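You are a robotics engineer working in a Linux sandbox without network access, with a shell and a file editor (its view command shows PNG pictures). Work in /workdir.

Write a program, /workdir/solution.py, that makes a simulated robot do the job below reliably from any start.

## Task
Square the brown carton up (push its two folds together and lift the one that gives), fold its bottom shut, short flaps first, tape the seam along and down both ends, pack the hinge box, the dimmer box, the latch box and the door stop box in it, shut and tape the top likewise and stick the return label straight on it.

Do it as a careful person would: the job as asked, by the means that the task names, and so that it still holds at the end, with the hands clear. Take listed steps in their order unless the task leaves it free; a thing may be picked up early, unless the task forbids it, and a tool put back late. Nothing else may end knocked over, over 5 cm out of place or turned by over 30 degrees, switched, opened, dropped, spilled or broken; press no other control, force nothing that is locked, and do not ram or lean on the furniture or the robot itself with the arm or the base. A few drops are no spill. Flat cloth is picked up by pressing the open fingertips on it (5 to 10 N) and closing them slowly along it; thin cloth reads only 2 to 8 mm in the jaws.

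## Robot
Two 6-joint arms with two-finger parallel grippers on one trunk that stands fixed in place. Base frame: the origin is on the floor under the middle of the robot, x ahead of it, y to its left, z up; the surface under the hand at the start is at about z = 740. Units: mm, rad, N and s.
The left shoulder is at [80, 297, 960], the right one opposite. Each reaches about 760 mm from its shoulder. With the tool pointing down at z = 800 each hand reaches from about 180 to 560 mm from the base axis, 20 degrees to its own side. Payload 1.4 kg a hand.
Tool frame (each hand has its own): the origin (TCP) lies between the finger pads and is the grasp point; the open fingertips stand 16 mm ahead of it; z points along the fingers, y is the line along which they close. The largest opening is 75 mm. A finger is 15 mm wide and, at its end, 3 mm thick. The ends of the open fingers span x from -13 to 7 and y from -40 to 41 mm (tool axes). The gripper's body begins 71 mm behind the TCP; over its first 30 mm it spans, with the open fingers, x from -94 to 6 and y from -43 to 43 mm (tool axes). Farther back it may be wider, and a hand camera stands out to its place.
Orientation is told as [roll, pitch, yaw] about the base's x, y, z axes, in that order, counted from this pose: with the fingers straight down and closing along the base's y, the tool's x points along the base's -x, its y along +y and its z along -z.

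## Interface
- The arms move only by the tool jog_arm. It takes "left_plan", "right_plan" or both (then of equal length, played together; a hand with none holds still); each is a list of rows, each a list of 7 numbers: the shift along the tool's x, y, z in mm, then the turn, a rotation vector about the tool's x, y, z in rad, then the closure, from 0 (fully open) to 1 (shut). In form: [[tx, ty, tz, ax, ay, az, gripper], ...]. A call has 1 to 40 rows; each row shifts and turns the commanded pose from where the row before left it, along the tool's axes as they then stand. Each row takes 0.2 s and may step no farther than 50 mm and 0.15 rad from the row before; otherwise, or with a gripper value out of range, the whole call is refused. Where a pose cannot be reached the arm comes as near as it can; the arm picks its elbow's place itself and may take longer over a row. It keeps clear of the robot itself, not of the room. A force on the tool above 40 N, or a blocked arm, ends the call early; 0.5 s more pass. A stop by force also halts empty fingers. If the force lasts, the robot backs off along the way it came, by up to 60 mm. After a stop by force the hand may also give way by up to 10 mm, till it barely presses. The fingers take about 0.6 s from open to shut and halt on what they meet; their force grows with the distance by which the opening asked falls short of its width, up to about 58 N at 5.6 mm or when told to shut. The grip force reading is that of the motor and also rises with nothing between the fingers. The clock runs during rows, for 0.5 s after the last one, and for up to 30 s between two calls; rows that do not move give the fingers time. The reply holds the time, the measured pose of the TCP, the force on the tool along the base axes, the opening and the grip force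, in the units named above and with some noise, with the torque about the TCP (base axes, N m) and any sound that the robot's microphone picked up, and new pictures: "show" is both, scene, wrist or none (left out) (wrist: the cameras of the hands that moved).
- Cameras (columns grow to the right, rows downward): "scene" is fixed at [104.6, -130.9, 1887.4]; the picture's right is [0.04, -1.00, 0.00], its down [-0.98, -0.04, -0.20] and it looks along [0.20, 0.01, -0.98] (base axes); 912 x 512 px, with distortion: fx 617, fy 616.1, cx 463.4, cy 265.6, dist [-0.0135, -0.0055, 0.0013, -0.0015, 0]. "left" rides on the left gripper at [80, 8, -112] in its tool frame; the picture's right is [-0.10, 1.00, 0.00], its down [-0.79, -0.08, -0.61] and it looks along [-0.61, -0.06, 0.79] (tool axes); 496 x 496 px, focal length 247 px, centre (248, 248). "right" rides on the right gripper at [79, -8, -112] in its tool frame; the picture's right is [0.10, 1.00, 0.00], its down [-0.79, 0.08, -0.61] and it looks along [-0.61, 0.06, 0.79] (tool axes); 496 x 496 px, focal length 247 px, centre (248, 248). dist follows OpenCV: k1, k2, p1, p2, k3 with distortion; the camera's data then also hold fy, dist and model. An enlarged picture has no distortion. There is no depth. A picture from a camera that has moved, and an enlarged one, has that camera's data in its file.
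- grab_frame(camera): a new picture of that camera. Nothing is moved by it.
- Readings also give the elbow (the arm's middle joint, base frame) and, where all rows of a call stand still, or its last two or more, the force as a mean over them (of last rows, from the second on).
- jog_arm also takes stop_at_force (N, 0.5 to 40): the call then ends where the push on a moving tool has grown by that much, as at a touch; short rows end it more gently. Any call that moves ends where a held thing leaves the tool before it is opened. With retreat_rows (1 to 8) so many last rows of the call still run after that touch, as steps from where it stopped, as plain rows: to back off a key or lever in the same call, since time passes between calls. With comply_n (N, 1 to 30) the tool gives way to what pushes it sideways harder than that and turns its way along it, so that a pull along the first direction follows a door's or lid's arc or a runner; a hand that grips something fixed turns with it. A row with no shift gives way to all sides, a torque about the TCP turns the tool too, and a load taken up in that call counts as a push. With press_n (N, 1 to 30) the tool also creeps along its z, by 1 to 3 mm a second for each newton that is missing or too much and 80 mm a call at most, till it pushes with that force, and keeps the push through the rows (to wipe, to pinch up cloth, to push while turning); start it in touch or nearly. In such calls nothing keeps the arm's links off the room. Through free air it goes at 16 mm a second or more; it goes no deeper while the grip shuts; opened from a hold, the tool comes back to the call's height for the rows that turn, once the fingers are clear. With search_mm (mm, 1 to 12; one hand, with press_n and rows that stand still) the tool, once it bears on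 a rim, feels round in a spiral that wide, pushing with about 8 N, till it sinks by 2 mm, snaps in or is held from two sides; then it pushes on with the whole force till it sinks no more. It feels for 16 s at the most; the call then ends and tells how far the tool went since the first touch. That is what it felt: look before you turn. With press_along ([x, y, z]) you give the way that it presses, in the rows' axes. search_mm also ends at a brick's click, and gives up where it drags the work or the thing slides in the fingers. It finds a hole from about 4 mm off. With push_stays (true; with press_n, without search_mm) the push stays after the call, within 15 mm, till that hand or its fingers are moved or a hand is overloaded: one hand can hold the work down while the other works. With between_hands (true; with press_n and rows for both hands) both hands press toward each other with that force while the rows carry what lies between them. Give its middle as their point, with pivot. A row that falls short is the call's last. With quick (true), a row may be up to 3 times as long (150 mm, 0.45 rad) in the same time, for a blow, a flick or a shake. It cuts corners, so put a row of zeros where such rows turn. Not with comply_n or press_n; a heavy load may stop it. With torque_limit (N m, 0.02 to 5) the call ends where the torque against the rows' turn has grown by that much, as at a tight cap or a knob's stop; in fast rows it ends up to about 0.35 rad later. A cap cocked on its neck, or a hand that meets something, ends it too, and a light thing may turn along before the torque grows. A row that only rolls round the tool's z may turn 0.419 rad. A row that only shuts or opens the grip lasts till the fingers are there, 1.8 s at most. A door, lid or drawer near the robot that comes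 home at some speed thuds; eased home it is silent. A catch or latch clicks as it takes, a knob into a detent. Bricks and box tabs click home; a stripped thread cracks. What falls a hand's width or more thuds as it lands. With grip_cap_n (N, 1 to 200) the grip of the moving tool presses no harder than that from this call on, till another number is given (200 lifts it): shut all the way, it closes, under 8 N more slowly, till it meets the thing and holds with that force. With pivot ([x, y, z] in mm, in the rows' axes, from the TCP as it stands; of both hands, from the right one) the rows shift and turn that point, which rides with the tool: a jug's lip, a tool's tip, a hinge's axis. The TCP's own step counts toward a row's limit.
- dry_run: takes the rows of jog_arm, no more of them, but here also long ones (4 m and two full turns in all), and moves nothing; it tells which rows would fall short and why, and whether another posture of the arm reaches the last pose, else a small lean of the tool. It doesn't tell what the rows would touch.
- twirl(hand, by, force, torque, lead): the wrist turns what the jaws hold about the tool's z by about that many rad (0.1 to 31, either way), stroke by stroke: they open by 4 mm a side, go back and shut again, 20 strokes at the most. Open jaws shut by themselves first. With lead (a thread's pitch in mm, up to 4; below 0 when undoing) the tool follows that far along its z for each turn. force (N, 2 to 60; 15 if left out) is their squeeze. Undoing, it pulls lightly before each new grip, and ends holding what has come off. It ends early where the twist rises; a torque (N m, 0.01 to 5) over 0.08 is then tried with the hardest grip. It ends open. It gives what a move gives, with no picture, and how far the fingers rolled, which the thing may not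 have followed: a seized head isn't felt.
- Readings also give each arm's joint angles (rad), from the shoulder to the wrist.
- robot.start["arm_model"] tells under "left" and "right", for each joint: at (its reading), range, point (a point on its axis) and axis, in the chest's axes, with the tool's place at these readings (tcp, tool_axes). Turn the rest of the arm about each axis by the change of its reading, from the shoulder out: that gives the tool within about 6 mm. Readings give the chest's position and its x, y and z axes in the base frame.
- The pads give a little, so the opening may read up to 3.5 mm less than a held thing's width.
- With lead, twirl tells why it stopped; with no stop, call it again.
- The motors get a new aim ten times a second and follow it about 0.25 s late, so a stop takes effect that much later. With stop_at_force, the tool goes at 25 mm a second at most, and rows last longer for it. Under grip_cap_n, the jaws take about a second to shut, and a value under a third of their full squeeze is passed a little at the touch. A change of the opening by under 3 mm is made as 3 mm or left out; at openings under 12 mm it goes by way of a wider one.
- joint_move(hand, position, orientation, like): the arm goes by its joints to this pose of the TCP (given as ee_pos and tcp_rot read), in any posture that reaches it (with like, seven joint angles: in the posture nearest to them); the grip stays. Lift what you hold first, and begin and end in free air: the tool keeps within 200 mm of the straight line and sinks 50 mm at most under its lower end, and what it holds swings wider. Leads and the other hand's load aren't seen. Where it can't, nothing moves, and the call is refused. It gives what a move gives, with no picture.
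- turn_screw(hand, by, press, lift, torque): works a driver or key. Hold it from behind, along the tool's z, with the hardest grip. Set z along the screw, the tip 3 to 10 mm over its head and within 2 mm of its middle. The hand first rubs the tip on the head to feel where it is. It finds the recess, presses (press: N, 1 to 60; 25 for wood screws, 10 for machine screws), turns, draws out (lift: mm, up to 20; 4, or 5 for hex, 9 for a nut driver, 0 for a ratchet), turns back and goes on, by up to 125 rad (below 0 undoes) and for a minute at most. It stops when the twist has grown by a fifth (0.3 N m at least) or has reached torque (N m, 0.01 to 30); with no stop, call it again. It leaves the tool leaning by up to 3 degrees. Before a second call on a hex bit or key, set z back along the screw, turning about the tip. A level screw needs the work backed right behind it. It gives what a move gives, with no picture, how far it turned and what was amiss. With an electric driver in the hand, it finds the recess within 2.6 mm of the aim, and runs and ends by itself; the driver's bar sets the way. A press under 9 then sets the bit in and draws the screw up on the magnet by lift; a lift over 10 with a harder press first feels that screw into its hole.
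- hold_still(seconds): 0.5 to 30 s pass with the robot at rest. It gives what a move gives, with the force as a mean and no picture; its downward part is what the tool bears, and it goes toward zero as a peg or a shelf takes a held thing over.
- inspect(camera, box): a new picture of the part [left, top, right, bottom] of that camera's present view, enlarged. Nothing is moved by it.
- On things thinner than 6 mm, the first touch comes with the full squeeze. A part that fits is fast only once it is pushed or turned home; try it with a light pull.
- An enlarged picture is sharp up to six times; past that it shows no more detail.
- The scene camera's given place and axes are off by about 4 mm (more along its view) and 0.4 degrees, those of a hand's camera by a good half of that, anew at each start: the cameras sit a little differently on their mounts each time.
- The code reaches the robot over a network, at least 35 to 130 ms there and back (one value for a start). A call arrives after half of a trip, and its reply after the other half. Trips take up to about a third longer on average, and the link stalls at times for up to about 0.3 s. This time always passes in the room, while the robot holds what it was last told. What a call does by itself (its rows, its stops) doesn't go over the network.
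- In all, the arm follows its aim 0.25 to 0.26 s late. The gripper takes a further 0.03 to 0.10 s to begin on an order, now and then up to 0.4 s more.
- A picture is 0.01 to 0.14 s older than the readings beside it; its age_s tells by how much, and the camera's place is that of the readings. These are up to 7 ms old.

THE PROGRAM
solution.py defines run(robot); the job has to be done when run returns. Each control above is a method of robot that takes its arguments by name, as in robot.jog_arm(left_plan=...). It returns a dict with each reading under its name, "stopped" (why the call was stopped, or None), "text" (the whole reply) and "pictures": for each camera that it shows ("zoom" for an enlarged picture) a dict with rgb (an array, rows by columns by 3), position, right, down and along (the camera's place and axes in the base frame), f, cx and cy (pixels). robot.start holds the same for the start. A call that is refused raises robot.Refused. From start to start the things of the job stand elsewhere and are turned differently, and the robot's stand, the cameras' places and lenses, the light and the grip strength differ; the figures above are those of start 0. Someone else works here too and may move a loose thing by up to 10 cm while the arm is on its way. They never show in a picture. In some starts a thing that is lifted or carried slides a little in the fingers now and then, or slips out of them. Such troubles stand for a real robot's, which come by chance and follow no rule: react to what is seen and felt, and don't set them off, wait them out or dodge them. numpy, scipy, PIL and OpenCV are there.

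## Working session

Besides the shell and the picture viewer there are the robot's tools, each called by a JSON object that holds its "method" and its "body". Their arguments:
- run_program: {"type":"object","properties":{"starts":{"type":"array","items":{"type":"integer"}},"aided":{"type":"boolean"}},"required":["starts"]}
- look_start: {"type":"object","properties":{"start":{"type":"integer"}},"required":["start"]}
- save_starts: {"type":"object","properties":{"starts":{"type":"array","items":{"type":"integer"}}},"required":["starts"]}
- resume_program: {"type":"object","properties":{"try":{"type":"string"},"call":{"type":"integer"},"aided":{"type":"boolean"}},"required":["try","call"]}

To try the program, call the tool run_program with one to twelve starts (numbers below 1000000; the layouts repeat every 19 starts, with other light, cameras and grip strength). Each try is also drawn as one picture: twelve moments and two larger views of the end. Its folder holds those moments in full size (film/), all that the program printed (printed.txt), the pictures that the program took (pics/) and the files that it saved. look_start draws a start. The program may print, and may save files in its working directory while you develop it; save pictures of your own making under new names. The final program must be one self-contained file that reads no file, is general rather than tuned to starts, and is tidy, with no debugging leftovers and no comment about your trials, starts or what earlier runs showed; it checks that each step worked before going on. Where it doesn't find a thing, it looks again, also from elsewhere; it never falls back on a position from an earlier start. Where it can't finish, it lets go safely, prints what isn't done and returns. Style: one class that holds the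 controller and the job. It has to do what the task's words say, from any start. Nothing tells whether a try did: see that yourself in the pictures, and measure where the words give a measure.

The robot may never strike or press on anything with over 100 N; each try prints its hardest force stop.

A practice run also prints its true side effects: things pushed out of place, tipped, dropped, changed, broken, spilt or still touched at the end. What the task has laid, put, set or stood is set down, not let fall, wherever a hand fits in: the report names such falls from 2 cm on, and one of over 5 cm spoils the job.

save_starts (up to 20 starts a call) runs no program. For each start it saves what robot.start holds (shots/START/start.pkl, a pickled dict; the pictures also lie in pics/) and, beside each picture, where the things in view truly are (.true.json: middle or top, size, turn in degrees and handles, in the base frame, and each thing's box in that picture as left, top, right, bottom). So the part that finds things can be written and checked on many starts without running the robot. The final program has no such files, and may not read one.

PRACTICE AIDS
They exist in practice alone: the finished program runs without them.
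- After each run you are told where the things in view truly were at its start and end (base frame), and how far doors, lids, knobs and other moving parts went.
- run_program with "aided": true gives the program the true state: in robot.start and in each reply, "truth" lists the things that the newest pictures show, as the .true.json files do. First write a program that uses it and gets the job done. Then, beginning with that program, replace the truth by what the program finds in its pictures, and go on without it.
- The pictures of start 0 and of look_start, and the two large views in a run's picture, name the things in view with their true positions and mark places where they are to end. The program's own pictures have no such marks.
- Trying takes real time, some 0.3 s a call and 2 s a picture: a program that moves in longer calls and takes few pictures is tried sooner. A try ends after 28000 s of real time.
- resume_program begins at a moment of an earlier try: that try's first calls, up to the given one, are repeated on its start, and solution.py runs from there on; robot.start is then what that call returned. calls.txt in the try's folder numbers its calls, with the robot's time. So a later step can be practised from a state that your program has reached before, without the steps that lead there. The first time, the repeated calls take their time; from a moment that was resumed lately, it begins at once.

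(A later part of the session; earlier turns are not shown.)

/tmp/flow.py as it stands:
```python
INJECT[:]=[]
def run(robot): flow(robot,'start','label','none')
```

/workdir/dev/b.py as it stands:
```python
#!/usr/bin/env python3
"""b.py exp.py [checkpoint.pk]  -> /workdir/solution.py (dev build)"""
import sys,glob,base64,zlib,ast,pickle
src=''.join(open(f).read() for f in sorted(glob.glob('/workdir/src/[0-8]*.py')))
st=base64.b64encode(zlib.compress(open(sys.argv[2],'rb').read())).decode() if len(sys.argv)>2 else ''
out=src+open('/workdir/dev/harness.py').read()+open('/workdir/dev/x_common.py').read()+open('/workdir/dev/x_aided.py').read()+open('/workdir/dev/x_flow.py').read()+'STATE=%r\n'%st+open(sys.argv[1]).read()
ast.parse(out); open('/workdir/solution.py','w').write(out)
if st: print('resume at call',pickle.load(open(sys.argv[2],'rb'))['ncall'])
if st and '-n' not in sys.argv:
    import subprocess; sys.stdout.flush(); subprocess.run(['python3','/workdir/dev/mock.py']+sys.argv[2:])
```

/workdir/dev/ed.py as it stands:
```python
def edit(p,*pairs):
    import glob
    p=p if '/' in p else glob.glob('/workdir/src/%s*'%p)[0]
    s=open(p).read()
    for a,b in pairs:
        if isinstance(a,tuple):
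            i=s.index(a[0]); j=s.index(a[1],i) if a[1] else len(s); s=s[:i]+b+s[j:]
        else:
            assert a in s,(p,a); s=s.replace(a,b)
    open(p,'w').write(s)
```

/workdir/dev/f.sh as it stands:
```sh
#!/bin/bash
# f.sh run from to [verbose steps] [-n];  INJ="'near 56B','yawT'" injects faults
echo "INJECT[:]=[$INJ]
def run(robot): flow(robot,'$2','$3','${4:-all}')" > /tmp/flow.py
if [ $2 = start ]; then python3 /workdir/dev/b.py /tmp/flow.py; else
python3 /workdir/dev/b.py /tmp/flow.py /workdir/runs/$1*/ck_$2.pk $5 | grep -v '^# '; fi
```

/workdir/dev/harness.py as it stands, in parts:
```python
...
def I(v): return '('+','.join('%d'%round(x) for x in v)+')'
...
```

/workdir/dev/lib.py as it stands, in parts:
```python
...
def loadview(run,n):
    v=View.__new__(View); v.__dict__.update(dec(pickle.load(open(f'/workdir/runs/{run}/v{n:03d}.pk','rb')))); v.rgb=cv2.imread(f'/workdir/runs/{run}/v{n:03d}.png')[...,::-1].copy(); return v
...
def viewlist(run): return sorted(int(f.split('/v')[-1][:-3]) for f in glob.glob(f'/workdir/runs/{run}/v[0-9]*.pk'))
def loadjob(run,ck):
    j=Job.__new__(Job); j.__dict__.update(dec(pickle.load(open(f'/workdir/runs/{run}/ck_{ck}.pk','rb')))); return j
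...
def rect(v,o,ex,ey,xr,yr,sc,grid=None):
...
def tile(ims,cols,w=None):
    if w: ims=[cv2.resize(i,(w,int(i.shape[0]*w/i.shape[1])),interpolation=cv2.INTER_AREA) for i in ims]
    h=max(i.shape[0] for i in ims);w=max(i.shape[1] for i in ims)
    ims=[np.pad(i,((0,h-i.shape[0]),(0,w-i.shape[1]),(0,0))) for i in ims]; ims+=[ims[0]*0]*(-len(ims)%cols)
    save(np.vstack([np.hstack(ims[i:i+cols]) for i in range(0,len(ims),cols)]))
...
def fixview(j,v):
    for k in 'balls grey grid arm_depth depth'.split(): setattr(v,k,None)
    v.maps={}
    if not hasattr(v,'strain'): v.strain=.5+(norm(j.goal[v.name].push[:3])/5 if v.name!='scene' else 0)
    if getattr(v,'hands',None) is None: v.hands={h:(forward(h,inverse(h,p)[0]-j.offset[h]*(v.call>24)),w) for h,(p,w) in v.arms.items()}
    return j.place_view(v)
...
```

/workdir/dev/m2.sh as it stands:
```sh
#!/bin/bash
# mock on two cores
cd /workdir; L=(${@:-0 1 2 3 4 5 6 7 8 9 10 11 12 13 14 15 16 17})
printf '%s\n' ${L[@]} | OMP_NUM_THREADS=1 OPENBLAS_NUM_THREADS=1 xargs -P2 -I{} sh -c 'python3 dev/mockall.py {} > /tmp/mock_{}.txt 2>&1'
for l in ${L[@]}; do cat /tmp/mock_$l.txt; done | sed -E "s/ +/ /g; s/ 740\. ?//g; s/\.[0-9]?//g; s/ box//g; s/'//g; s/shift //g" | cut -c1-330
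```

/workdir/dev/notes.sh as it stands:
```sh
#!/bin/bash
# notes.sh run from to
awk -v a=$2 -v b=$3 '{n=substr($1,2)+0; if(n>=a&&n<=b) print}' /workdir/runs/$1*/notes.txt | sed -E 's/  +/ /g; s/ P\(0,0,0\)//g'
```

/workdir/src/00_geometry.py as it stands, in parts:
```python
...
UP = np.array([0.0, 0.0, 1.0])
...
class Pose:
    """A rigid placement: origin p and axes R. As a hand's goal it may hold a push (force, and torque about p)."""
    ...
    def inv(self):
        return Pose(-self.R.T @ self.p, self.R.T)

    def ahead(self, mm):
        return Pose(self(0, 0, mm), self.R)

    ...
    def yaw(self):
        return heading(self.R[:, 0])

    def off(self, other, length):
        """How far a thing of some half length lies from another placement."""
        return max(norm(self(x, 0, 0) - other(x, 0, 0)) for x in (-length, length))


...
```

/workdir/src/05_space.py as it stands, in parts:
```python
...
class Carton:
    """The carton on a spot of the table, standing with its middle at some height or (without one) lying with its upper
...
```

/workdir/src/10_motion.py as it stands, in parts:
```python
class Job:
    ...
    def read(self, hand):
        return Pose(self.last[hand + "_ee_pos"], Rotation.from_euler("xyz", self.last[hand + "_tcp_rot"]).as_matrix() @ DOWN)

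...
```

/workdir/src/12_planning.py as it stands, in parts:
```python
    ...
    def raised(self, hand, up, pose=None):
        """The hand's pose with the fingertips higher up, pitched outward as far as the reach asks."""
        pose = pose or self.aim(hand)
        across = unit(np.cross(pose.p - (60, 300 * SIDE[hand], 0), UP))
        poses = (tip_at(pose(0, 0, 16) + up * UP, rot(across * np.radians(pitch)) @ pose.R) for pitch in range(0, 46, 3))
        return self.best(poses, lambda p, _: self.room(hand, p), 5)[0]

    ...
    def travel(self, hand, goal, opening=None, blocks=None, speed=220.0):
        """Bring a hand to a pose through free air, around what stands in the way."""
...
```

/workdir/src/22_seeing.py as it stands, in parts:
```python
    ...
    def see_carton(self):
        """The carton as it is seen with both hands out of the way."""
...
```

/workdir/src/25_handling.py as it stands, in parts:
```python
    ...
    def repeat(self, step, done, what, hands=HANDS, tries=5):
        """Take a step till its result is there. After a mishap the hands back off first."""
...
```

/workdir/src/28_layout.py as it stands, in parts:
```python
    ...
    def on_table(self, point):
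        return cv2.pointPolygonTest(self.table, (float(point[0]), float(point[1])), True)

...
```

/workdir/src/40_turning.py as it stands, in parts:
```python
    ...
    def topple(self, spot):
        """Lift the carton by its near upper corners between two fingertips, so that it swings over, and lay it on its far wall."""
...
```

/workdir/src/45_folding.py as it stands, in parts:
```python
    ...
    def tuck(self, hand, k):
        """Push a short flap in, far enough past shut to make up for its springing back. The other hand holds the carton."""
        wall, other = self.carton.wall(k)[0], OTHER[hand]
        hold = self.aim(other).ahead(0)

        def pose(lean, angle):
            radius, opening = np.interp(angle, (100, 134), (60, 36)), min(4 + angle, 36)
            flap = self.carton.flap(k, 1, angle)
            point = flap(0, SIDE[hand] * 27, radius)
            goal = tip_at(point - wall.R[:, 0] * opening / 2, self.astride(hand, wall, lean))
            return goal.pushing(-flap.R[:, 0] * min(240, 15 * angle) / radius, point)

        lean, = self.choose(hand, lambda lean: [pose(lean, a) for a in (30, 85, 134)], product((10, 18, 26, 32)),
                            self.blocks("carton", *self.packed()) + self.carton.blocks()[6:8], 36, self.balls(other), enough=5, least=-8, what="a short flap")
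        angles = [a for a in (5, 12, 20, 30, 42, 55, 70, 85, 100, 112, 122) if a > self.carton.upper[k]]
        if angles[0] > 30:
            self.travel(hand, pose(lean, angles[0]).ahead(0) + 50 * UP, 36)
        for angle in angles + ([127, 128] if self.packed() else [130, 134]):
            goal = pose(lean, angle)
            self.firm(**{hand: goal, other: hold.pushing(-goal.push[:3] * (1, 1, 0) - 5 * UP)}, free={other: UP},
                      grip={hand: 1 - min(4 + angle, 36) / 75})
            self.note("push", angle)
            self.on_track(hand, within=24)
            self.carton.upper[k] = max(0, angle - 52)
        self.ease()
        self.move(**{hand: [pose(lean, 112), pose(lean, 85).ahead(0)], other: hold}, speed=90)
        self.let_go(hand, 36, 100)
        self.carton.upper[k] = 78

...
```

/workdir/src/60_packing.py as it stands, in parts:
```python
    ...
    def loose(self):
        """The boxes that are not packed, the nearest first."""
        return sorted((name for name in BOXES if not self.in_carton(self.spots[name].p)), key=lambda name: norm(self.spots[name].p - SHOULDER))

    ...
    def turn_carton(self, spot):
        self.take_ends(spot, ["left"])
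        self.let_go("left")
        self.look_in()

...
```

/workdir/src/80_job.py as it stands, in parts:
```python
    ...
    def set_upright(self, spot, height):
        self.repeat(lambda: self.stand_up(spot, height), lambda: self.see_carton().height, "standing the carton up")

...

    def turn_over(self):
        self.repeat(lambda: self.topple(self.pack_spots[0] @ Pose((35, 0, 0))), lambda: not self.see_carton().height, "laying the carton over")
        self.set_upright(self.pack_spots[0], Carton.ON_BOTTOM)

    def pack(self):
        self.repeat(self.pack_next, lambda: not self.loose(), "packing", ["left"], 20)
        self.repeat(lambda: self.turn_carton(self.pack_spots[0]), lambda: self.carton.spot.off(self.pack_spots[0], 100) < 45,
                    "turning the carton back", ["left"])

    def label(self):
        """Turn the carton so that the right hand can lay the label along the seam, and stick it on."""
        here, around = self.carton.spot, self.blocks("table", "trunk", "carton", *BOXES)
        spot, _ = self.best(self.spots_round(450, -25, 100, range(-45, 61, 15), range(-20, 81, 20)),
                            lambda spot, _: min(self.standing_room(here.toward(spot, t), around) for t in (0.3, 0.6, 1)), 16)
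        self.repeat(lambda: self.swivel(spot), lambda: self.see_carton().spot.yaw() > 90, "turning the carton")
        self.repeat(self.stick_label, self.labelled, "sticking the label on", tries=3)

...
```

```bash
cd /workdir && cat src/40* && dev/notes.sh 087_start24 325 392 | cut -c1-170; dev/notes.sh 087_start28 168 196 | cut -c1-170
```

```text
    # ---- turning the carton

    def stand_up(self, spot, height):
        """Take the lying carton by the near flap of its roof and rock it over its far edge onto its far end."""
        carton = self.carton
        foot = vec(-Carton.HALF[0], 0, -height)
        reach = vec(Carton.WIDTH * (sin(carton.square) - 0.5), 0, Carton.LONG + 68) - foot
        poise = np.degrees(np.arctan2(reach[2], reach[0]))
        start = Pose(carton.flap(2)(0, 0, 68), carton.spot.R)
        end = spot @ Pose((foot[0], -Carton.WIDTH / 2 * cos(carton.square), 0))

        def pose(turn, roll, dip, steep, tilt):
            rise = ry(tilt - 90) @ reach
            place = start.toward(end @ Pose((max(rise[0], 0), 0, 0)), np.clip((tilt - 15) / (poise - 15), 0, 1))
            R = place.R @ ry(np.clip(tilt + 8, dip, steep)) @ pointing(turn, 0, roll)
            bearing = np.interp(tilt, (poise - 22, poise - 10, poise - 3, poise + 2, 80, 90), (0, -11, -11, 8, 8, 0))
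            return Pose(np.r_[place.p[:2], TABLE + rise[2] - bearing if tilt else start.p[2]], R).ahead(-7)

        def way(*option):
            return [pose(*option, 0).ahead(-45)] + [pose(*option, t) for t in (0, 25, 42, poise, 75, 90)]

        hand, loose = "right", max(poise + 6, 58)
        options = [(turn, roll, dip, steep) for dip, steep, turn, roll in product((24, 30, 36), (60, 52), (0, 15, -15, 30), (90, -90))]
        option = self.choose(hand, way, options, self.blocks("carton"), 34, enough=8, what="standing the carton up")
        self.approach_carton(**{hand: (way(*option)[0], 40)})
        standing = Carton(spot, height, carton.square, carton.upper, carton.lower)
        self.guesses = [standing]
        self.go(hand, pose(*option, 0), speed=60, rest=1)
        self.pinch(hand)
        self.go(hand, [pose(*option, t) for t in np.linspace(5, loose, 12)], speed=80)
        self.note("poised")
        self.go(hand, [pose(*option, t) for t in np.linspace(loose, 80, 4)], speed=70, grip=1 - 15 / 75)
        self.go(hand, [pose(*option, t) for t in (85, 90)], speed=50, grip=1 - 24 / 75, rest=2)
        self.go(hand, [pose(*option, 90), pose(*option[:3], 48, 90).ahead(-20) + 28 * UP], speed=60, grip=0.4)
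        self.carton, self.guesses = standing, [carton]

    def topple(self, spot):
        """Lift the carton by its near upper corners between two fingertips, so that it swings over, and lay it on its far wall."""
        point = vec(-62, 0, 27)
        reach = point - (Carton.HALF[0], 0, -Carton.ON_FLAPS)
        arc = [spot @ Pose(ry(tilt) @ reach - (Carton.ON_FLAPS, 0, 0)) for tilt in (50, 58, 66, 74, 81, 87, 90)]
        first = self.carton.pose @ Pose(point)
        high = Pose(np.r_[first.p[:2], arc[0].p[2] + 10], first.R)

        def goal(hand, cant, lean, axle, gap=0.0, force=0.0, weight=0.0):
            side = SIDE[hand]
            R = axle.R @ rx(-side * cant) @ ry(-lean) @ DOWN
            self.point[hand] = vec(np.clip(lean, -7, 7), side * 37.5, 16)
            touch = axle(0, side * (Carton.HALF[1] + gap), 0)
            return Pose(touch - R @ self.point[hand], R).pushing(axle.R @ vec(0, -side * force, weight / 2), touch)

        def style(hand, leans, *places):
            return vec(self.choose(hand, lambda *o: [goal(hand, *o, *place) for place in places], product((42, 52), leans),
                                   self.blocks("carton"), 75, enough=10, what="the carton's ends"))

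        styles = {h: (style(h, (25, 10, 40, -10, 55, 70), (first + 45 * UP, 15), (first,), (high,)),
                      style(h, (25, 10, -10), (arc[0] + 10 * UP,), (arc[-1],))) for h in HANDS}

        def both(t, *place):
            return {h: goal(h, *(1 - t) * styles[h][0] + t * styles[h][1], *place) for h in HANDS}

        self.approach_carton(**{h: (pose, 75) for h, pose in both(0, first + 45 * UP, 15).items()})
        lying = Carton(spot, None, 90, self.carton.lower[[0, 1, 3, 2]], self.carton.upper[[0, 1, 3, 2]])
        self.guesses = [lying, lying.moved(spot.toward(self.carton.spot, 0.7))]
        self.settle(within=1.5, **both(0, first, 10))
        for force in (0, 4, 9):
            self.firm(**both(0, first, -1, force), free={"left": first.R[:, 1]}, cap=4)
            self.note("clamp", force)
        self.on_track("left", "right")
        for t, axle in ([(0, first.toward(high, t)) for t in (0.2, 0.45, 0.7, 1)]
                        + [(t, high.toward(arc[0] + 10 * UP, t)) for t in np.linspace(0, 1, 7)[1:]] + [(1, axle) for axle in arc]):
            weight = np.interp(axle.p[2], (arc[0].p[2] - 5, high.p[2]), (1.3, 2.5))
            self.firm(**both(t, axle, -1, 9, weight), free={"left": axle.R[:, 1]}, cap=4)
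            self.note("topple", axle.p[2])
            self.on_track("left", "right", within=25)
        self.ease()
        self.move(**{h: [both(1, arc[-1], 18)[h], both(1, arc[-1] + 50 * UP, 18)[h]] for h in HANDS}, speed=60)
        self.carton, self.guesses = lying, [self.carton]
#327 tint [82.3 79. 73.5 76.4 66.9 63.6 55.2 47.3 39.7 nan nan nan] |l e(-1,0,0) w75 |r e(1,-2,-2) w75
#327 tint [54.2 61.8 68.7 69.5] |l e(-1,0,0) w75 |r e(1,-2,-2) w75
#327 tint [62. 64.6 64.1 68.7] |l e(-1,0,0) w75 |r e(1,-2,-2) w75
#327 STAGE taped0 |l e(-1,0,0) w75 |r e(1,-2,-2) w75 Bbf=90 fbf=90 lbf=90 lw=87 rbf=90 (417,-49,876) -28.0
#333 carton 0 [457.5 27.3 61.7 89.5] 76.6 |l e(1,0,0) w75 |r e(3,0,-1) w75
#333 carton #333 (457,27,62) sq89 sc76 err(0,3,0,2) (90,90,90,90) (0,0,0,1)
#338 carton 0 [460.9 26.6 62. 89.4] 71.7 |l e(-1,-1,1) w75 |r e(1,-2,-3) w75
#338 carton #338 (461,27,62) sq89 sc71 err(1,0,0,2) (90,90,90,90) (0,0,0,1)
#343 clamp 0 |l e(-1,0,-1) w75 |r e(3,-1,-4) w75
#344 clamp 4 |l e(2,-1,2) P(4,-2,0) w75 |r e(-1,1,-2) P(-4,2,1) w75
#345 clamp 9 |l e(3,-2,3) P(8,-4,0) w75 |r e(-4,2,-2) P(-8,4,1) w75
#346 topple 915.9 |l e(2,-1,-3) P(8,-4,-1) w75 |r e(-4,3,0) P(-8,3,2) w75
#347 topple 932.8 |l e(5,-3,2) P(8,-4,0) w75 |r e(-1,2,3) P(-8,3,2) w75
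#348 topple 949.6 |l e(4,-2,1) P(8,-4,0) w75 |r e(-2,1,-2) P(-8,3,2) w75
#349 topple 969.7 |l e(5,-3,0) P(8,-4,0) w75 |r e(-2,1,6) P(-7,3,2) w75
#350 topple 969.7 |l e(5,-6,5) P(7,-5,0) w75 |r e(2,2,2) P(-7,4,2) w75
#351 topple 969.7 |l e(2,-4,0) P(7,-6,-1) w75 |r e(-1,2,3) P(-6,4,2) w75
#352 topple 969.7 |l e(3,-4,2) P(6,-7,-1) w75 |r e(0,2,1) P(-5,5,2) w75
#353 topple 969.7 |l e(2,-4,1) P(5,-7,-1) w75 |r e(0,2,0) P(-4,5,1) w75
#354 topple 969.7 |l e(0,-5,-1) P(4,-8,-1) w75 |r e(0,2,2) P(-3,6,2) w75
#355 topple 969.7 |l e(-1,-5,-1) P(3,-8,-1) w75 |r e(3,3,2) P(-2,6,2) w75
#356 topple 959.7 |l e(0,-5,1) P(3,-8,-2) w75 |r e(-4,0,-2) P(-3,5,1) w75
#357 topple 953.7 |l e(-1,-4,-3) P(4,-8,-2) w75 |r e(-4,2,-1) P(-2,5,1) w75
#358 topple 943.6 |l e(0,-6,-1) P(4,-8,-1) w75 |r e(-2,0,1) P(-2,5,1) w75
#359 topple 929.5 |l e(-1,-6,0) P(4,-8,-2) w75 |r e(1,1,2) P(-2,5,1) w75
#360 topple 914.1 |l e(1,-7,-1) P(4,-8,-2) w75 |r e(1,1,2) P(-2,5,1) w75
#361 topple 898.8 |l e(2,-8,0) P(4,-8,-2) w75 |r e(1,0,1) P(-2,5,1) w75
#362 topple 890.5 |l e(3,-7,1) P(4,-8,-2) w75 |r e(1,1,7) P(-2,5,1) w75
#368 carton 0 [444.9 90.2 18.7 90.2] 76.5 |l e(0,0,-2) w75 |r e(4,0,-2) w75
#368 carton 0 [469. 44.6 84.9 89.5] -7.6 |l e(0,0,-2) w75 |r e(4,0,-2) w75
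#368 carton #368 (445,90,19) sq90 sc-7 err(-1,4,0,-2) (0,1,1,0) (90,90,90,90)
#372 carton 0 [443.7 91.4 18.9 90.3] 77.4 |l e(0,0,-2) w75 |r e(2,0,0) w40
#372 carton #372 (444,91,19) sq90 sc77 err(-2,5,0,-2) (0,1,1,0) (90,90,90,90)
#375 poised |l e(0,0,-2) w75 |r e(2,-1,3) w3
#383 carton 0 [398. 92.9 15.9 90.2] -14.7 |l e(1,1,0) w75 |r e(4,0,-3) w75
#383 carton 0 [438.3 77.2 3.8 90.1] -11.8 |l e(1,1,0) w75 |r e(4,0,-3) w75
#383 carton 1 [313.1 70.5 15.2 90.2] 20.2 |l e(1,1,0) w75 |r e(4,0,-3) w75
#383 carton 1 [350.5 81. 14.7 90.2] 2.8 |l e(1,1,0) w75 |r e(4,0,-3) w75
#389 carton 2 [308.1 69.4 14.4 90.2] 23.0 |l e(1,1,0) w75 |r e(4,0,-3) w75
#389 carton 2 [342.9 14.5 -5.5 90.2] 17.3 |l e(1,1,0) w75 |r e(4,0,-3) w75
#389 carton #389 (405,85,18) sq90 sc17 err(105,-12,3,-2) (0,1,-3,0) (90,90,90,90) BAD35
#168 push 5 |l e(3,-1,-5) P(0,-1,-5) w3 |r e(2,5,1) P(0,1,0) w9
#169 push 12 |l e(1,-3,-4) P(1,-3,-5) w3 |r e(-1,5,1) P(-1,2,-1) w17
#170 push 20 |l e(1,-3,-4) P(1,-3,-5) w3 |r e(-1,1,1) P(-1,3,-2) w24
#171 push 30 |l e(2,-1,-5) P(1,-2,-5) w3 |r e(2,-9,0) P(-1,2,-3) w34
#172 push 42 |l e(2,-2,-4) P(0,-1,-5) w3 |r e(3,-13,3) P(-1,3,-3) w38
#173 push 55 |l e(1,1,-4) P(0,-1,-5) w3 |r e(4,-14,6) P(-1,3,-4) w38
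#174 push 70 |l e(1,2,-5) P(-1,0,-5) w3 |r e(1,-5,6) P(-1,4,-6) w37
#175 push 85 |l e(2,2,-5) P(-1,1,-5) w3 |r e(2,-8,19) P(-1,3,-8) w38
#176 push 100 |l e(2,3,-5) P(-2,2,-5) w3 |r e(2,-7,32) P(0,3,-10) w38
#176 TROUBLE the right hand was held back |l e(2,3,-5) P(-2,2,-5) w3 |r e(2,-7,32) P(0,3,-10) w38 Bbf=-8 lbf=77 lw=87 rbf=56 (357,-7,876) -70.0
#188 carton 0 [419.1 29.8 18.4 89.9] 65.1 |l e(0,-1,0) w75 |r e(-2,0,1) w75
#188 carton #188 (419,30,18) sq89 sc65 err(-20,3,0,3) (78,30,-4,-2) (0,0,0,0)
```

```bash
cd /workdir && python3 - <<'EOF'
exec(open('dev/lib.py').read())
ims=[cv2.imread(f'runs/087_start24/v{n:03d}.png')[...,::-1] for n in viewlist('087_start24') if 379<=n<=383]+[cv2.imread('runs/087_start28/n176.png')[...,::-1]]
tile([cv2.resize(i,None,fx=400/i.shape[0],fy=400/i.shape[0]) for i in ims],2)
EOF
python3 - <<'EOF'
import json,numpy as np
for l in open('/workdir/runs/087_start24/k.txt'):
    n,h,a,b,f,t=json.loads(l)
    if 372<=n<=381: print(n,h,np.degrees(a).round(),(np.degrees(b)-np.degrees(a)).round(1),f)
EOF
grep -E '^#(37[3-9]|38[01]) ' runs/087_start24/log.txt | sed -E 's/left_ee.*right_ee/ right_ee/; s/right_ft.*right_grip_w/w/; s/right_joint.*chest axes: [^a-z]*//' | cut -c1-260; dev/notes.sh 087_start28 135 168 | cut -c1-130
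```

```text
373 right [ 68.  16. 137. -36. 120. -70.] [-0.3  0.   0.4 -0.2 -0.2  0. ] [-0.8, -0.7, 1.1]
374 right [ 68.  16. 137. -36. 120. -70.] [-0.3 -0.4 -1.2 -4.2  0.9 -3. ] [1.2, 2.0, 2.7]
375 right [ 56.  23.  84.  40.  95. -58.] [-0.3 -0.4  0.3 -0.6 -0.  -0.2] [-2.1, -2.2, 0.2]
376 right [ 50.  41.  66.  41.  92. -63.] [-0.1 -0.9 -0.1 -1.   0.6 -0. ] [-7.6, -8.8, -0.7]
377 right [ 48.  49.  56.  42.  91. -65.] [-0.1 -0.3  0.5 -0.8 -0.1  0. ] [-2.3, -3.1, -0.4]
378 right [ 50.  35.  77.  25.  97. -67.] [-0.3  0.7 -0.3 -0.  -0.3  0. ] [4.6, 4.8, 1.2]
379 left [-24. -16. 127.  65.  44. -40.] [ 0.   0.2 -0.2 -0.1  0.3  0.1] [1.0, 0.2, 0.7]
380 right [ -5.  -7. 106.  73.  43. -79.] [ 0.1  0.6  0.1 -0.9  0.2  0.3] [1.8, 0.1, 1.0]
#373 jog_arm {'right_plan': 5} | time: 517.6  right_ee_pos: [330.6, 44.4, 914.2] right_tcp_rot: [-1.152, -0.084, 2.133] right_force: [-0.8, -0.7, 1.1] width: 39.8 right_grasp_force: 0.0 
#374 jog_arm {'right_plan': 4, 'grip_cap_n': 200} | time: 519.4  right_ee_pos: [338.9, 55.6, 942.0] right_tcp_rot: [-1.245, -0.09, 2.142] right_force: [1.2, 2.0, 2.7] right_mean force: [0.46, 2.21, 1.84] width: 2.6 right_grasp_force: 60.1 
#375 jog_arm {'right_plan': 15} | time: 522.9  right_ee_pos: [376.6, 68.9, 975.7] right_tcp_rot: [-0.543, -0.218, 2.024] right_force: [-2.1, -2.2, 0.2] width: 2.6 right_grasp_force: 60.3 
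#376 jog_arm {'right_plan': 10} | time: 525.7  right_ee_pos: [459.4, 96.2, 945.7] right_tcp_rot: [-0.567, -0.22, 2.023] right_force: [-7.6, -8.8, -0.7] width: 14.4 right_grasp_force: 0.1 
#377 jog_arm {'right_plan': 6} | time: 527.5  right_ee_pos: [486.9, 104.9, 915.5] right_tcp_rot: [-0.539, -0.22, 2.023] right_force: [-2.3, -3.1, -0.4] right_mean force: [-6.66, -7.0, -1.42] width: 24.5 right_grasp_force: 0.1 
#378 jog_arm {'right_plan': 5} | time: 529.3  right_ee_pos: [476.4, 94.9, 950.8] right_tcp_rot: [-0.733, -0.181, 2.061] right_force: [4.6, 4.8, 1.2] width: 45.6 right_grasp_force: 0.2 
#379 jog_arm {'left_plan': 3} | time: 530.5  right_ee_pos: [476.5, 94.8, 950.5] right_tcp_rot: [-0.732, -0.181, 2.061] right_force: [2.2, 0.8, 0.6] width: 45.6 right_grasp_force: 0.0 
#380 jog_arm {'right_plan': 13} | time: 533.9  right_ee_pos: [334.0, -232.8, 1022.8] right_tcp_rot: [-0.002, -0.832, 1.342] right_force: [1.8, 0.1, 1.0] width: 74.9 right_grasp_force: 0.0 
#381 inspect {'camera': 'scene', 'box': [396, 110, 666, 380]} | 1.89 times; it has an f, cx and cy of its own
#138 carton 0 [435.7 17.1 16.6 77.5] 78.0 |l e(-1,-2,1) w75 |r e(1,2,-1) w75
#138 carton 0 [422.9 23.8 3.4 91.8] 7.0 |l e(-1,-2,1) w75 |r e(1,2,-1) w75
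#138 carton #138 (436,17,17) sq77 sc6 err(-18,3,0,0) (0,0,-2,0) (0,0,0,0)
#138 STAGE stand |l e(-1,-2,1) w75 |r e(1,2,-1) w75 lw=77 (367,12,876) -73.0
#144 carton 0 [437.2 19.9 16.6 77.4] 68.9 |l e(0,-2,-1) w55 |r e(1,0,1) w55
#144 carton #144 (437,20,17) sq77 sc68 err(-16,5,0,0) (0,0,-2,0) (0,0,0,0)
#148 push 5 |l e(-1,1,0) P(0,-1,0) w9 |r e(1,2,-3) P(0,1,-5) w3
#149 push 12 |l e(2,0,1) P(1,-3,-1) w17 |r e(0,4,-4) P(-1,3,-5) w3
#150 push 20 |l e(-3,3,2) P(1,-4,-2) w24 |r e(0,4,-4) P(-2,3,-5) w3
#151 push 30 |l e(-3,3,2) P(1,-4,-3) w34 |r e(1,1,-4) P(-1,2,-5) w3
#152 push 42 |l e(-3,0,1) P(1,-4,-4) w34 |r e(1,0,-4) P(-1,2,-5) w3
#153 push 55 |l e(-1,-2,-1) P(1,-3,-5) w34 |r e(1,0,-4) P(-1,1,-5) w3
#154 push 70 |l e(-1,-3,-3) P(1,-2,-5) w37 |r e(1,-1,-4) P(-1,0,-5) w3
#155 push 85 |l e(-1,-1,-2) P(1,-1,-5) w37 |r e(2,-3,-4) P(-1,-1,-5) w3
#156 push 100 |l e(-1,1,0) P(1,1,-4) w37 |r e(2,-3,-4) P(0,-1,-5) w3
#157 push 112 |l e(1,-2,-5) P(0,1,-5) w37 |r e(3,-4,-4) P(0,-2,-5) w3
#158 push 122 |l e(2,-5,-5) P(0,3,-4) w37 |r e(3,-4,-4) P(0,-3,-5) w3
#159 push 130 |l e(2,-1,-4) P(-1,4,-3) w37 |r e(2,-2,-4) P(0,-3,-5) w3
#160 push 134 |l e(1,2,-4) P(-1,5,-2) w37 |r e(1,-1,-4) P(0,-4,-5) w3
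#168 push 5 |l e(3,-1,-5) P(0,-1,-5) w3 |r e(2,5,1) P(0,1,0) w9
```

View /tmp/m.png

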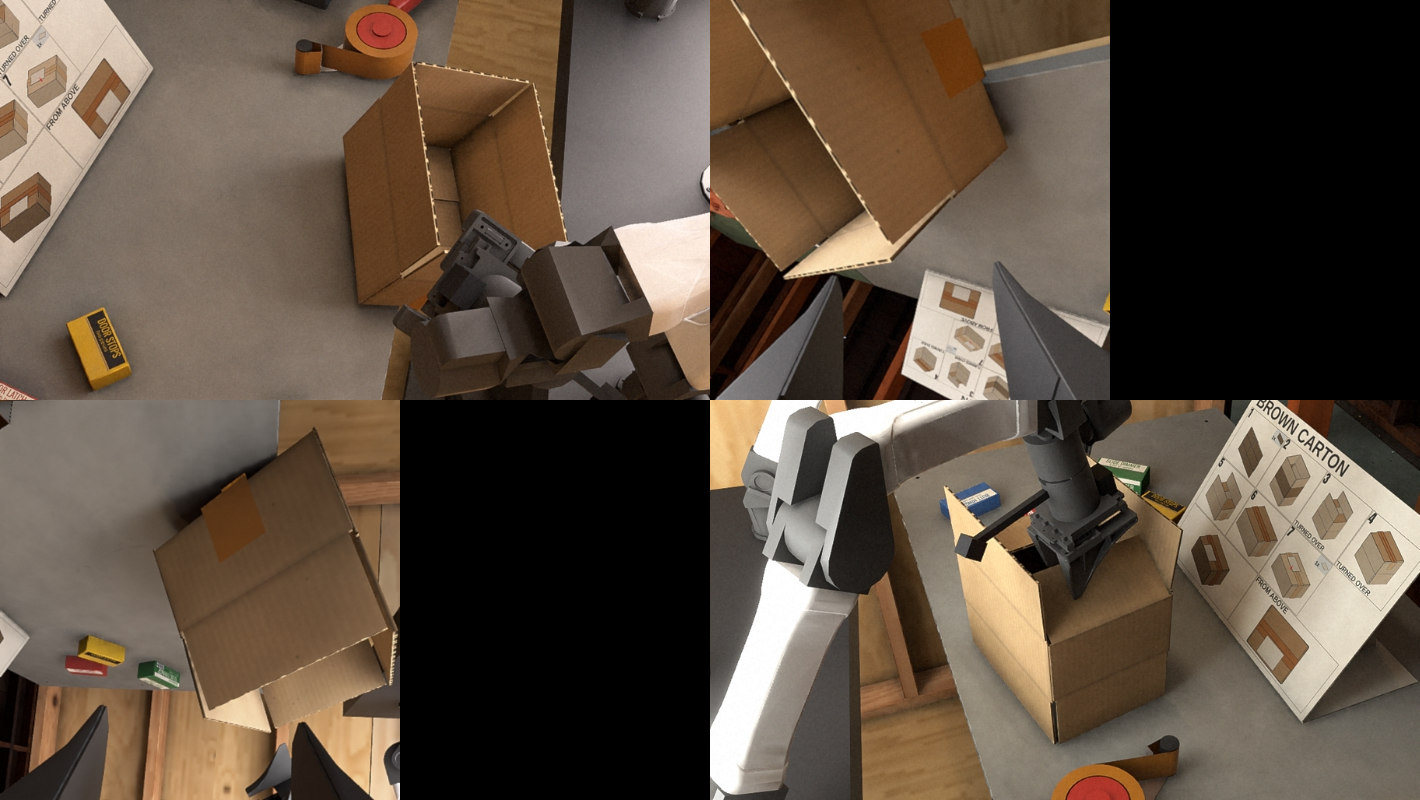

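```bash
cd /workdir && cat src/28* && python3 - <<'EOF'
exec(open('dev/lib.py').read())
for run in sorted(glob.glob('runs/08[3-7]*/ck_up.pk'))+['runs/087_start24/x']:
    r=run.split('/')[1]; j=loadjob(r,'taped0'); s=j.pack_spots[0]
    o='%s pack %s foot margins %s fold %s'%(r,I([*s.p[:2],s.yaw()]),I([j.on_table(s(-88,y,0)) for y in (-123,0,123)]),I([j.on_table(j.fold_spot(-88,y,0)) for y in (-123,0,123)]))
    k=loadjob(r,'stand'); o+=' stood '+I((j.fold_spot.inv()@k.carton.spot).p[:2])
    if 'ck_up' in run: k=loadjob(r,'up'); d=s.inv()@k.carton.spot; o+=' up '+I([*d.p[:2],d.yaw()])
    print(o)
print(j.table[:,0].round())
EOF
```

```text
    # ---- where the work is done

    def on_table(self, point):
        return cv2.pointPolygonTest(self.table, (float(point[0]), float(point[1])), True)

    @staticmethod
    def best(options, rating, enough):
        """The first option that is rated high enough, or else the best, with its rating."""
        found, top = None, -999.0
        for option in options:
            this = rating(option, top)
            if this > top:
                found, top = option, this
            if top >= enough:
                break
        return found, top

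    @staticmethod
    def spots_round(x, y, yaw, xs, ys, yaws=(0,)):
        return [spot_at(x + dx, y + dy, yaw + turn) for dx, dy, turn in sorted(product(xs, ys, yaws), key=lambda d: norm(vec(d) * (1, 1, 3)))]

    def standing_room(self, spot, blocks):
        """How well the standing carton keeps clear of blocks, and stays on the table."""
        foot = Block(spot + 20 * UP, np.r_[2 * Carton.HALF[:2], 16])
        return min(distance(foot.balls(), blocks), 45 + min(self.on_table(corner) for corner in foot.corners()))

    def plan_spots(self):
        """Spots for folding the flaps, for taping and for packing, as the arms need them and the room allows, and the zone
        that the carton passes through."""
        fixed = self.blocks("table", "trunk", "carton", "gun", *BOXES)

        def standing(spot, _=None):
            return self.standing_room(spot, fixed)

        def taping(spot, beat):
            rating = self.standing_room(spot, fixed + self.things["gun"])
            for height in (Carton.ON_FLAPS, Carton.ON_BOTTOM):
                if rating > beat:
                    rating = min(rating, self.plan_stroke(spot + height * UP, Gun.BACKHAND, self.blocks("table", "carton", "gun", *BOXES))[-1])
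            return rating

        def lying(spot):
            return Block(spot @ Pose((77, 0, 20)), (188, 247, 40))

        def packing(spot, _):
            return min(standing(spot), distance(vec([(*spot(0, 0, 20), 150)]), fixed), distance(lying(spot).balls(), fixed) + 15)

        self.tape_spot = self.best(self.spots_round(455, -20, 57, range(-45, 61, 15), range(-40, 121, 20), (-6, 0, 6, 12)), taping, 14)[0]
        self.fold_spot = self.best(self.spots_round(425, 5, 22, range(-40, 81, 10), (0, 15)), standing, 22)[0]
        pack = self.best(self.spots_round(405, 85, 18, range(-40, 81, 10), (0, 15)), packing, 22)[0]
        self.pack_spots = pack, pack @ Pose(R=rz(-98))
        begin, end = self.opening_spots()
        self.zone = [lying(pack), Block(begin @ Pose((0, -85, 20)), (250, 400, 40)), Block(end + 20 * UP, (250, 230, 40))] + [
            Block(spot + 95 * UP, np.r_[2 * Carton.HALF[:2], 190]) for t in np.linspace(0, 1, 5)
            for spot in (self.tape_spot.toward(self.fold_spot, t), pack.toward(self.pack_spots[1], t))]
083_start15 pack (465,85,18) foot margins (60,21,-19) fold (82,34,-14) stood (21,1) up (-6,-11,1)
083_start16 pack (395,85,18) foot margins (121,86,51) fold (159,116,73) stood (16,3) up (-12,6,0)
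083_start3 pack (405,85,18) foot margins (56,17,-21) fold (87,40,-7) stood (3,13) up (-13,0,4)
083_start8 pack (405,85,18) foot margins (141,105,69) fold (170,126,82) stood (6,8) up (-15,1,4)
083_start9 pack (405,85,18) foot margins (62,48,35) fold (75,53,31) stood (12,9) up (-9,4,5)
086_start15 pack (465,85,18) foot margins (60,21,-19) fold (81,34,-14) stood (13,4) up (-3,-18,-2)
086_start2 pack (435,100,18) foot margins (36,7,-22) fold (59,22,-16) stood (29,12) up (-10,-2,9)
087_start19 pack (405,85,18) foot margins (237,212,186) fold (258,225,191) stood (11,8) up (-20,3,3)
087_start20 pack (405,85,18) foot margins (90,81,71) fold (100,82,64) stood (5,10) up (-20,4,3)
087_start21 pack (435,85,18) foot margins (36,7,-22) fold (60,23,-15) stood (13,18) up (-14,1,5)
087_start22 pack (415,85,18) foot margins (65,26,-13) fold (86,39,-9) stood (12,9) up (-11,0,8)
087_start23 pack (425,100,18) foot margins (19,-1,-21) fold (37,8,-21) stood (18,0) up (-7,-2,3)
087_start25 pack (405,85,18) foot margins (106,60,15) fold (127,88,35) stood (2,12) up (-20,1,3)
087_start26 pack (405,85,18) foot margins (85,44,2) fold (118,69,19) stood (12,6) up (-23,3,2)
087_start27 pack (405,85,18) foot margins (140,104,69) fold (169,125,81) stood (8,6) up (-8,-1,7)
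087_start24 pack (405,85,18) foot margins (62,30,-14) fold (57,57,5) stood (16,8)
[[ 985.  282.]
 [ 655.  660.]
 [ 325.  660.]
 [ 285.  -45.]
 [ 359. -213.]
 [ 470. -382.]
 [ 489. -408.]
 [ 605. -429.]
 [ 920. -133.]]
```

```bash
cd /workdir && cat > /tmp/e.py <<'EOF'
exec(open('/workdir/dev/ed.py').read())
edit('80',
(('''    def turn_over(self):''','''    def label(self):'''),'''    def turn_over(self):
        spot = self.pack_spots[0]
        inward = np.clip(75 - self.on_table(spot(-Carton.HALF[0], 0, 0)), 10, 60)  # the carton's foot swings toward the table's edge
        self.repeat(lambda: self.topple(spot @ Pose((35, 0, 0))), lambda: not self.see_carton().height, "laying the carton over")
        self.set_upright(spot @ Pose((inward, 0, 0)), Carton.ON_BOTTOM)

    def centre_carton(self, within):
        spot = self.pack_spots[0]
        self.repeat(lambda: self.turn_carton(spot), lambda: self.carton.spot.off(spot, 100) < within, "shifting the carton", ["left"])

    def pack(self):
        self.centre_carton(38)
        self.repeat(self.pack_next, lambda: not self.loose(), "packing", ["left"], 20)
        self.centre_carton(45)

'''))
edit('45',
('''        def pose(lean, angle):
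            radius, opening = np.interp(angle, (100, 134), (60, 36)), min(4 + angle, 36)
            flap = self.carton.flap(k, 1, angle)
''','''        def opening(angle):
            """Wide enough for the flap's edge to pass the inner finger."""
            return np.interp(angle, (0, 48, 100, 122), (4, 52, 52, 36))

        def pose(lean, angle):
            radius, flap = np.interp(angle, (100, 134), (60, 36)), self.carton.flap(k, 1, angle)
'''),
('wall.R[:, 0] * opening / 2, self.astride','wall.R[:, 0] * opening(angle) / 2, self.astride'),
('''self.travel(hand, pose(lean, angles[0]).ahead(0) + 50 * UP, 36)''','''self.travel(hand, self.raised(hand, 40, pose(lean, angles[0] - 15)), 52)'''),
('grip={hand: 1 - min(4 + angle, 36) / 75}','grip={hand: 1 - opening(angle) / 75}'))
EOF
python3 /tmp/e.py; sed -i 's/self.centre_carton(38)/self.centre_carton()/; s/self.centre_carton(45)/self.centre_carton()/; s/def centre_carton(self, within)/def centre_carton(self)/; s/100) < within, "shifting/100) < 42, "shifting/' src/80*; dev/m2.sh > /tmp/mock_all.txt; grep -E '!!|rror' /tmp/mock_all.txt | sort | uniq -c | head; grep -c . /tmp/mock_all.txt; grep -E 'short flap' /tmp/mock_all.txt | cut -c1-200 | head -8; python3 - <<'EOF'
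exec(open('dev/lib.py').read())
ims=[]
for r in ('087_start21','087_start23','087_start24','086_start15'):
    j=loadjob(r,'found'); v=fixview(j,[v for v in (loadview(r,n) for n in viewlist(r)[:14]) if v.name=='scene'][-1])
    im=rect(v,(0,0,740),(1,0,0),(0,1,0),(150,800),(-450,650),.55,100)
    cv2.polylines(im,[np.int32((j.table[:,0]-(150,650))*(.55,-.55))],True,(255,0,0)); ims.append(im)
tile(ims,4)
EOF
```

```text
      1  !! room right -1 call 260
      1  !! room right -1 call 261
      1  !! room right -2 call 252
      1 !! right standing the carton up [15, 90, 24, 52] -2 (0s)
22Traceback (most recent call last):
  File "<stdin>", line 4, in <module>
IndexError: list index out of range
```

View /tmp/m.png

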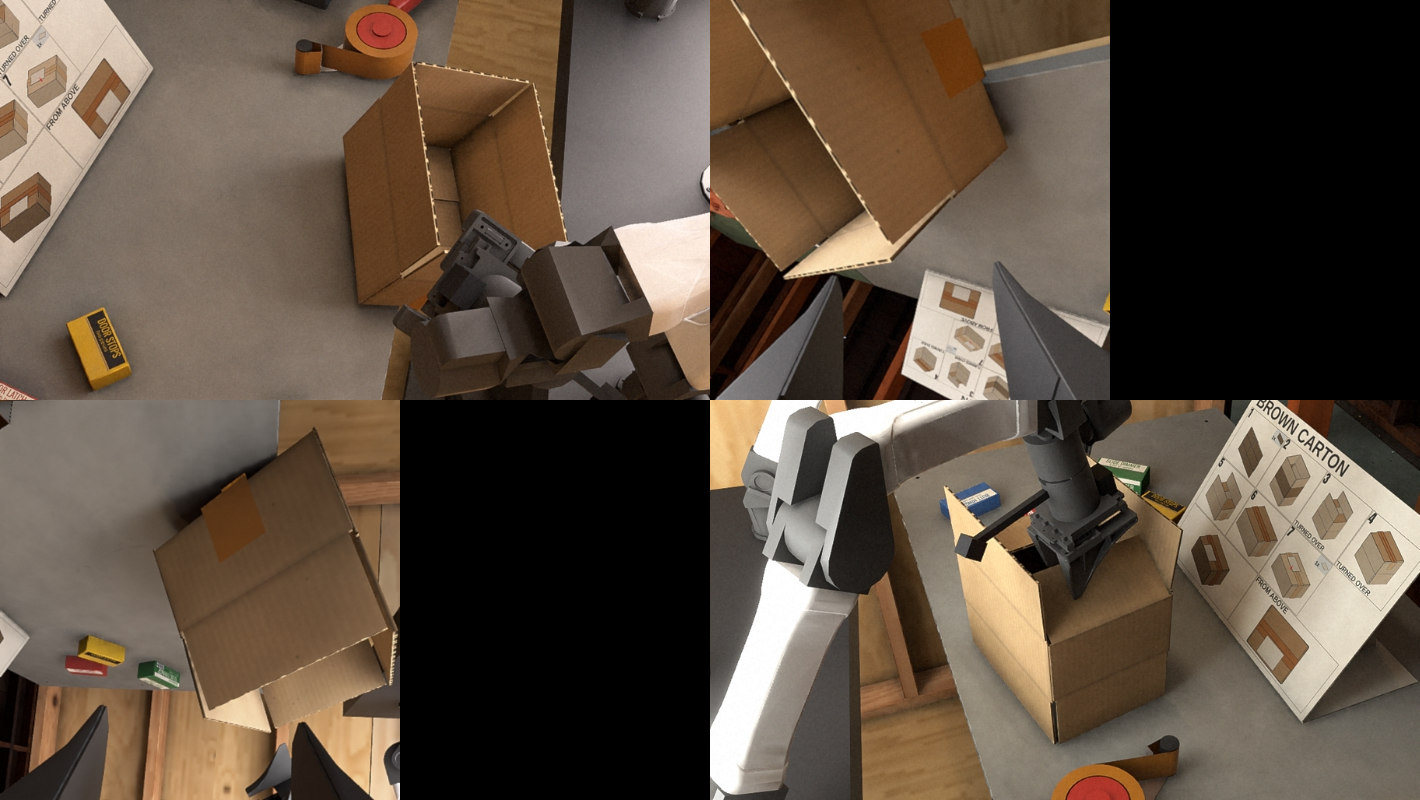

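```bash
cd /workdir && grep -B3 'standing the carton up' /tmp/mock_all.txt | cut -c1-60; python3 - <<'EOF'
exec(open('dev/lib.py').read())
ims=[]
for r in ('087_start21','087_start23','087_start24','086_start15','087_start22'):
    j=loadjob(r,'found'); v=fixview(j,[v for v in (loadview(r,n) for n in viewlist(r) if n<60) if v.name=='scene'][0])
    im=rect(v,(0,0,740),(1,0,0),(0,1,0),(200,750),(-450,650),.55,100)
    cv2.polylines(im,[np.int32((j.table[:,0]-(200,650))*(.55,-.55))],True,(255,0,0)); ims.append(im)
tile(ims,5)
EOF
```

```text
== 14 843 s, cpu 11 [spots (425,5,22) (455,-20,57) (395,85,1
== 15 893 s, cpu 12 [spots (475,5,22) (485,-20,57) (465,85,1
 !! room right -2 call 252
!! right standing the carton up [15, 90, 24, 52] -2 (0s)
```

View /tmp/m.png

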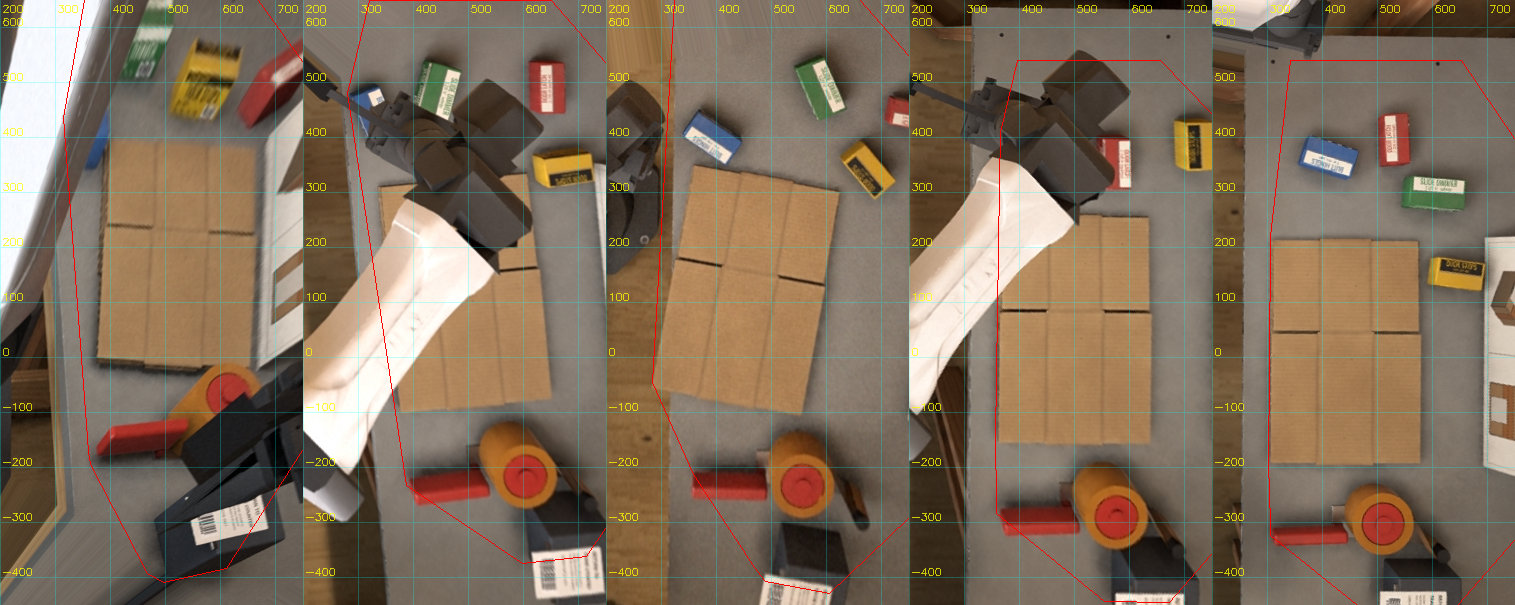

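```bash
cd /workdir && cat > /tmp/e.py <<'EOF'
exec(open('/workdir/dev/ed.py').read())
edit('80',
('''        inward = np.clip(75 - self.on_table(spot(-Carton.HALF[0], 0, 0)), 10, 60)  # the carton's foot swings toward the table's edge
''','''        inward = np.clip(75 - self.on_table(spot(-Carton.HALF[0], 0, 0)), 10, min(60, 495 - spot.p[0]))
'''),
('''    def turn_over(self):
''','''    def turn_over(self):
        """Lay the carton over and stand it up again, far enough in for its swinging foot to come down on the table."""
'''))
edit('40',('enough=8, what="standing','enough=8, least=-4, what="standing'))
EOF
python3 /tmp/e.py; dev/m2.sh 15 2 4 5| grep -E '!!|rror'; dev/f.sh 0 start label none
```

```text
 !! room right -2 call 252
```

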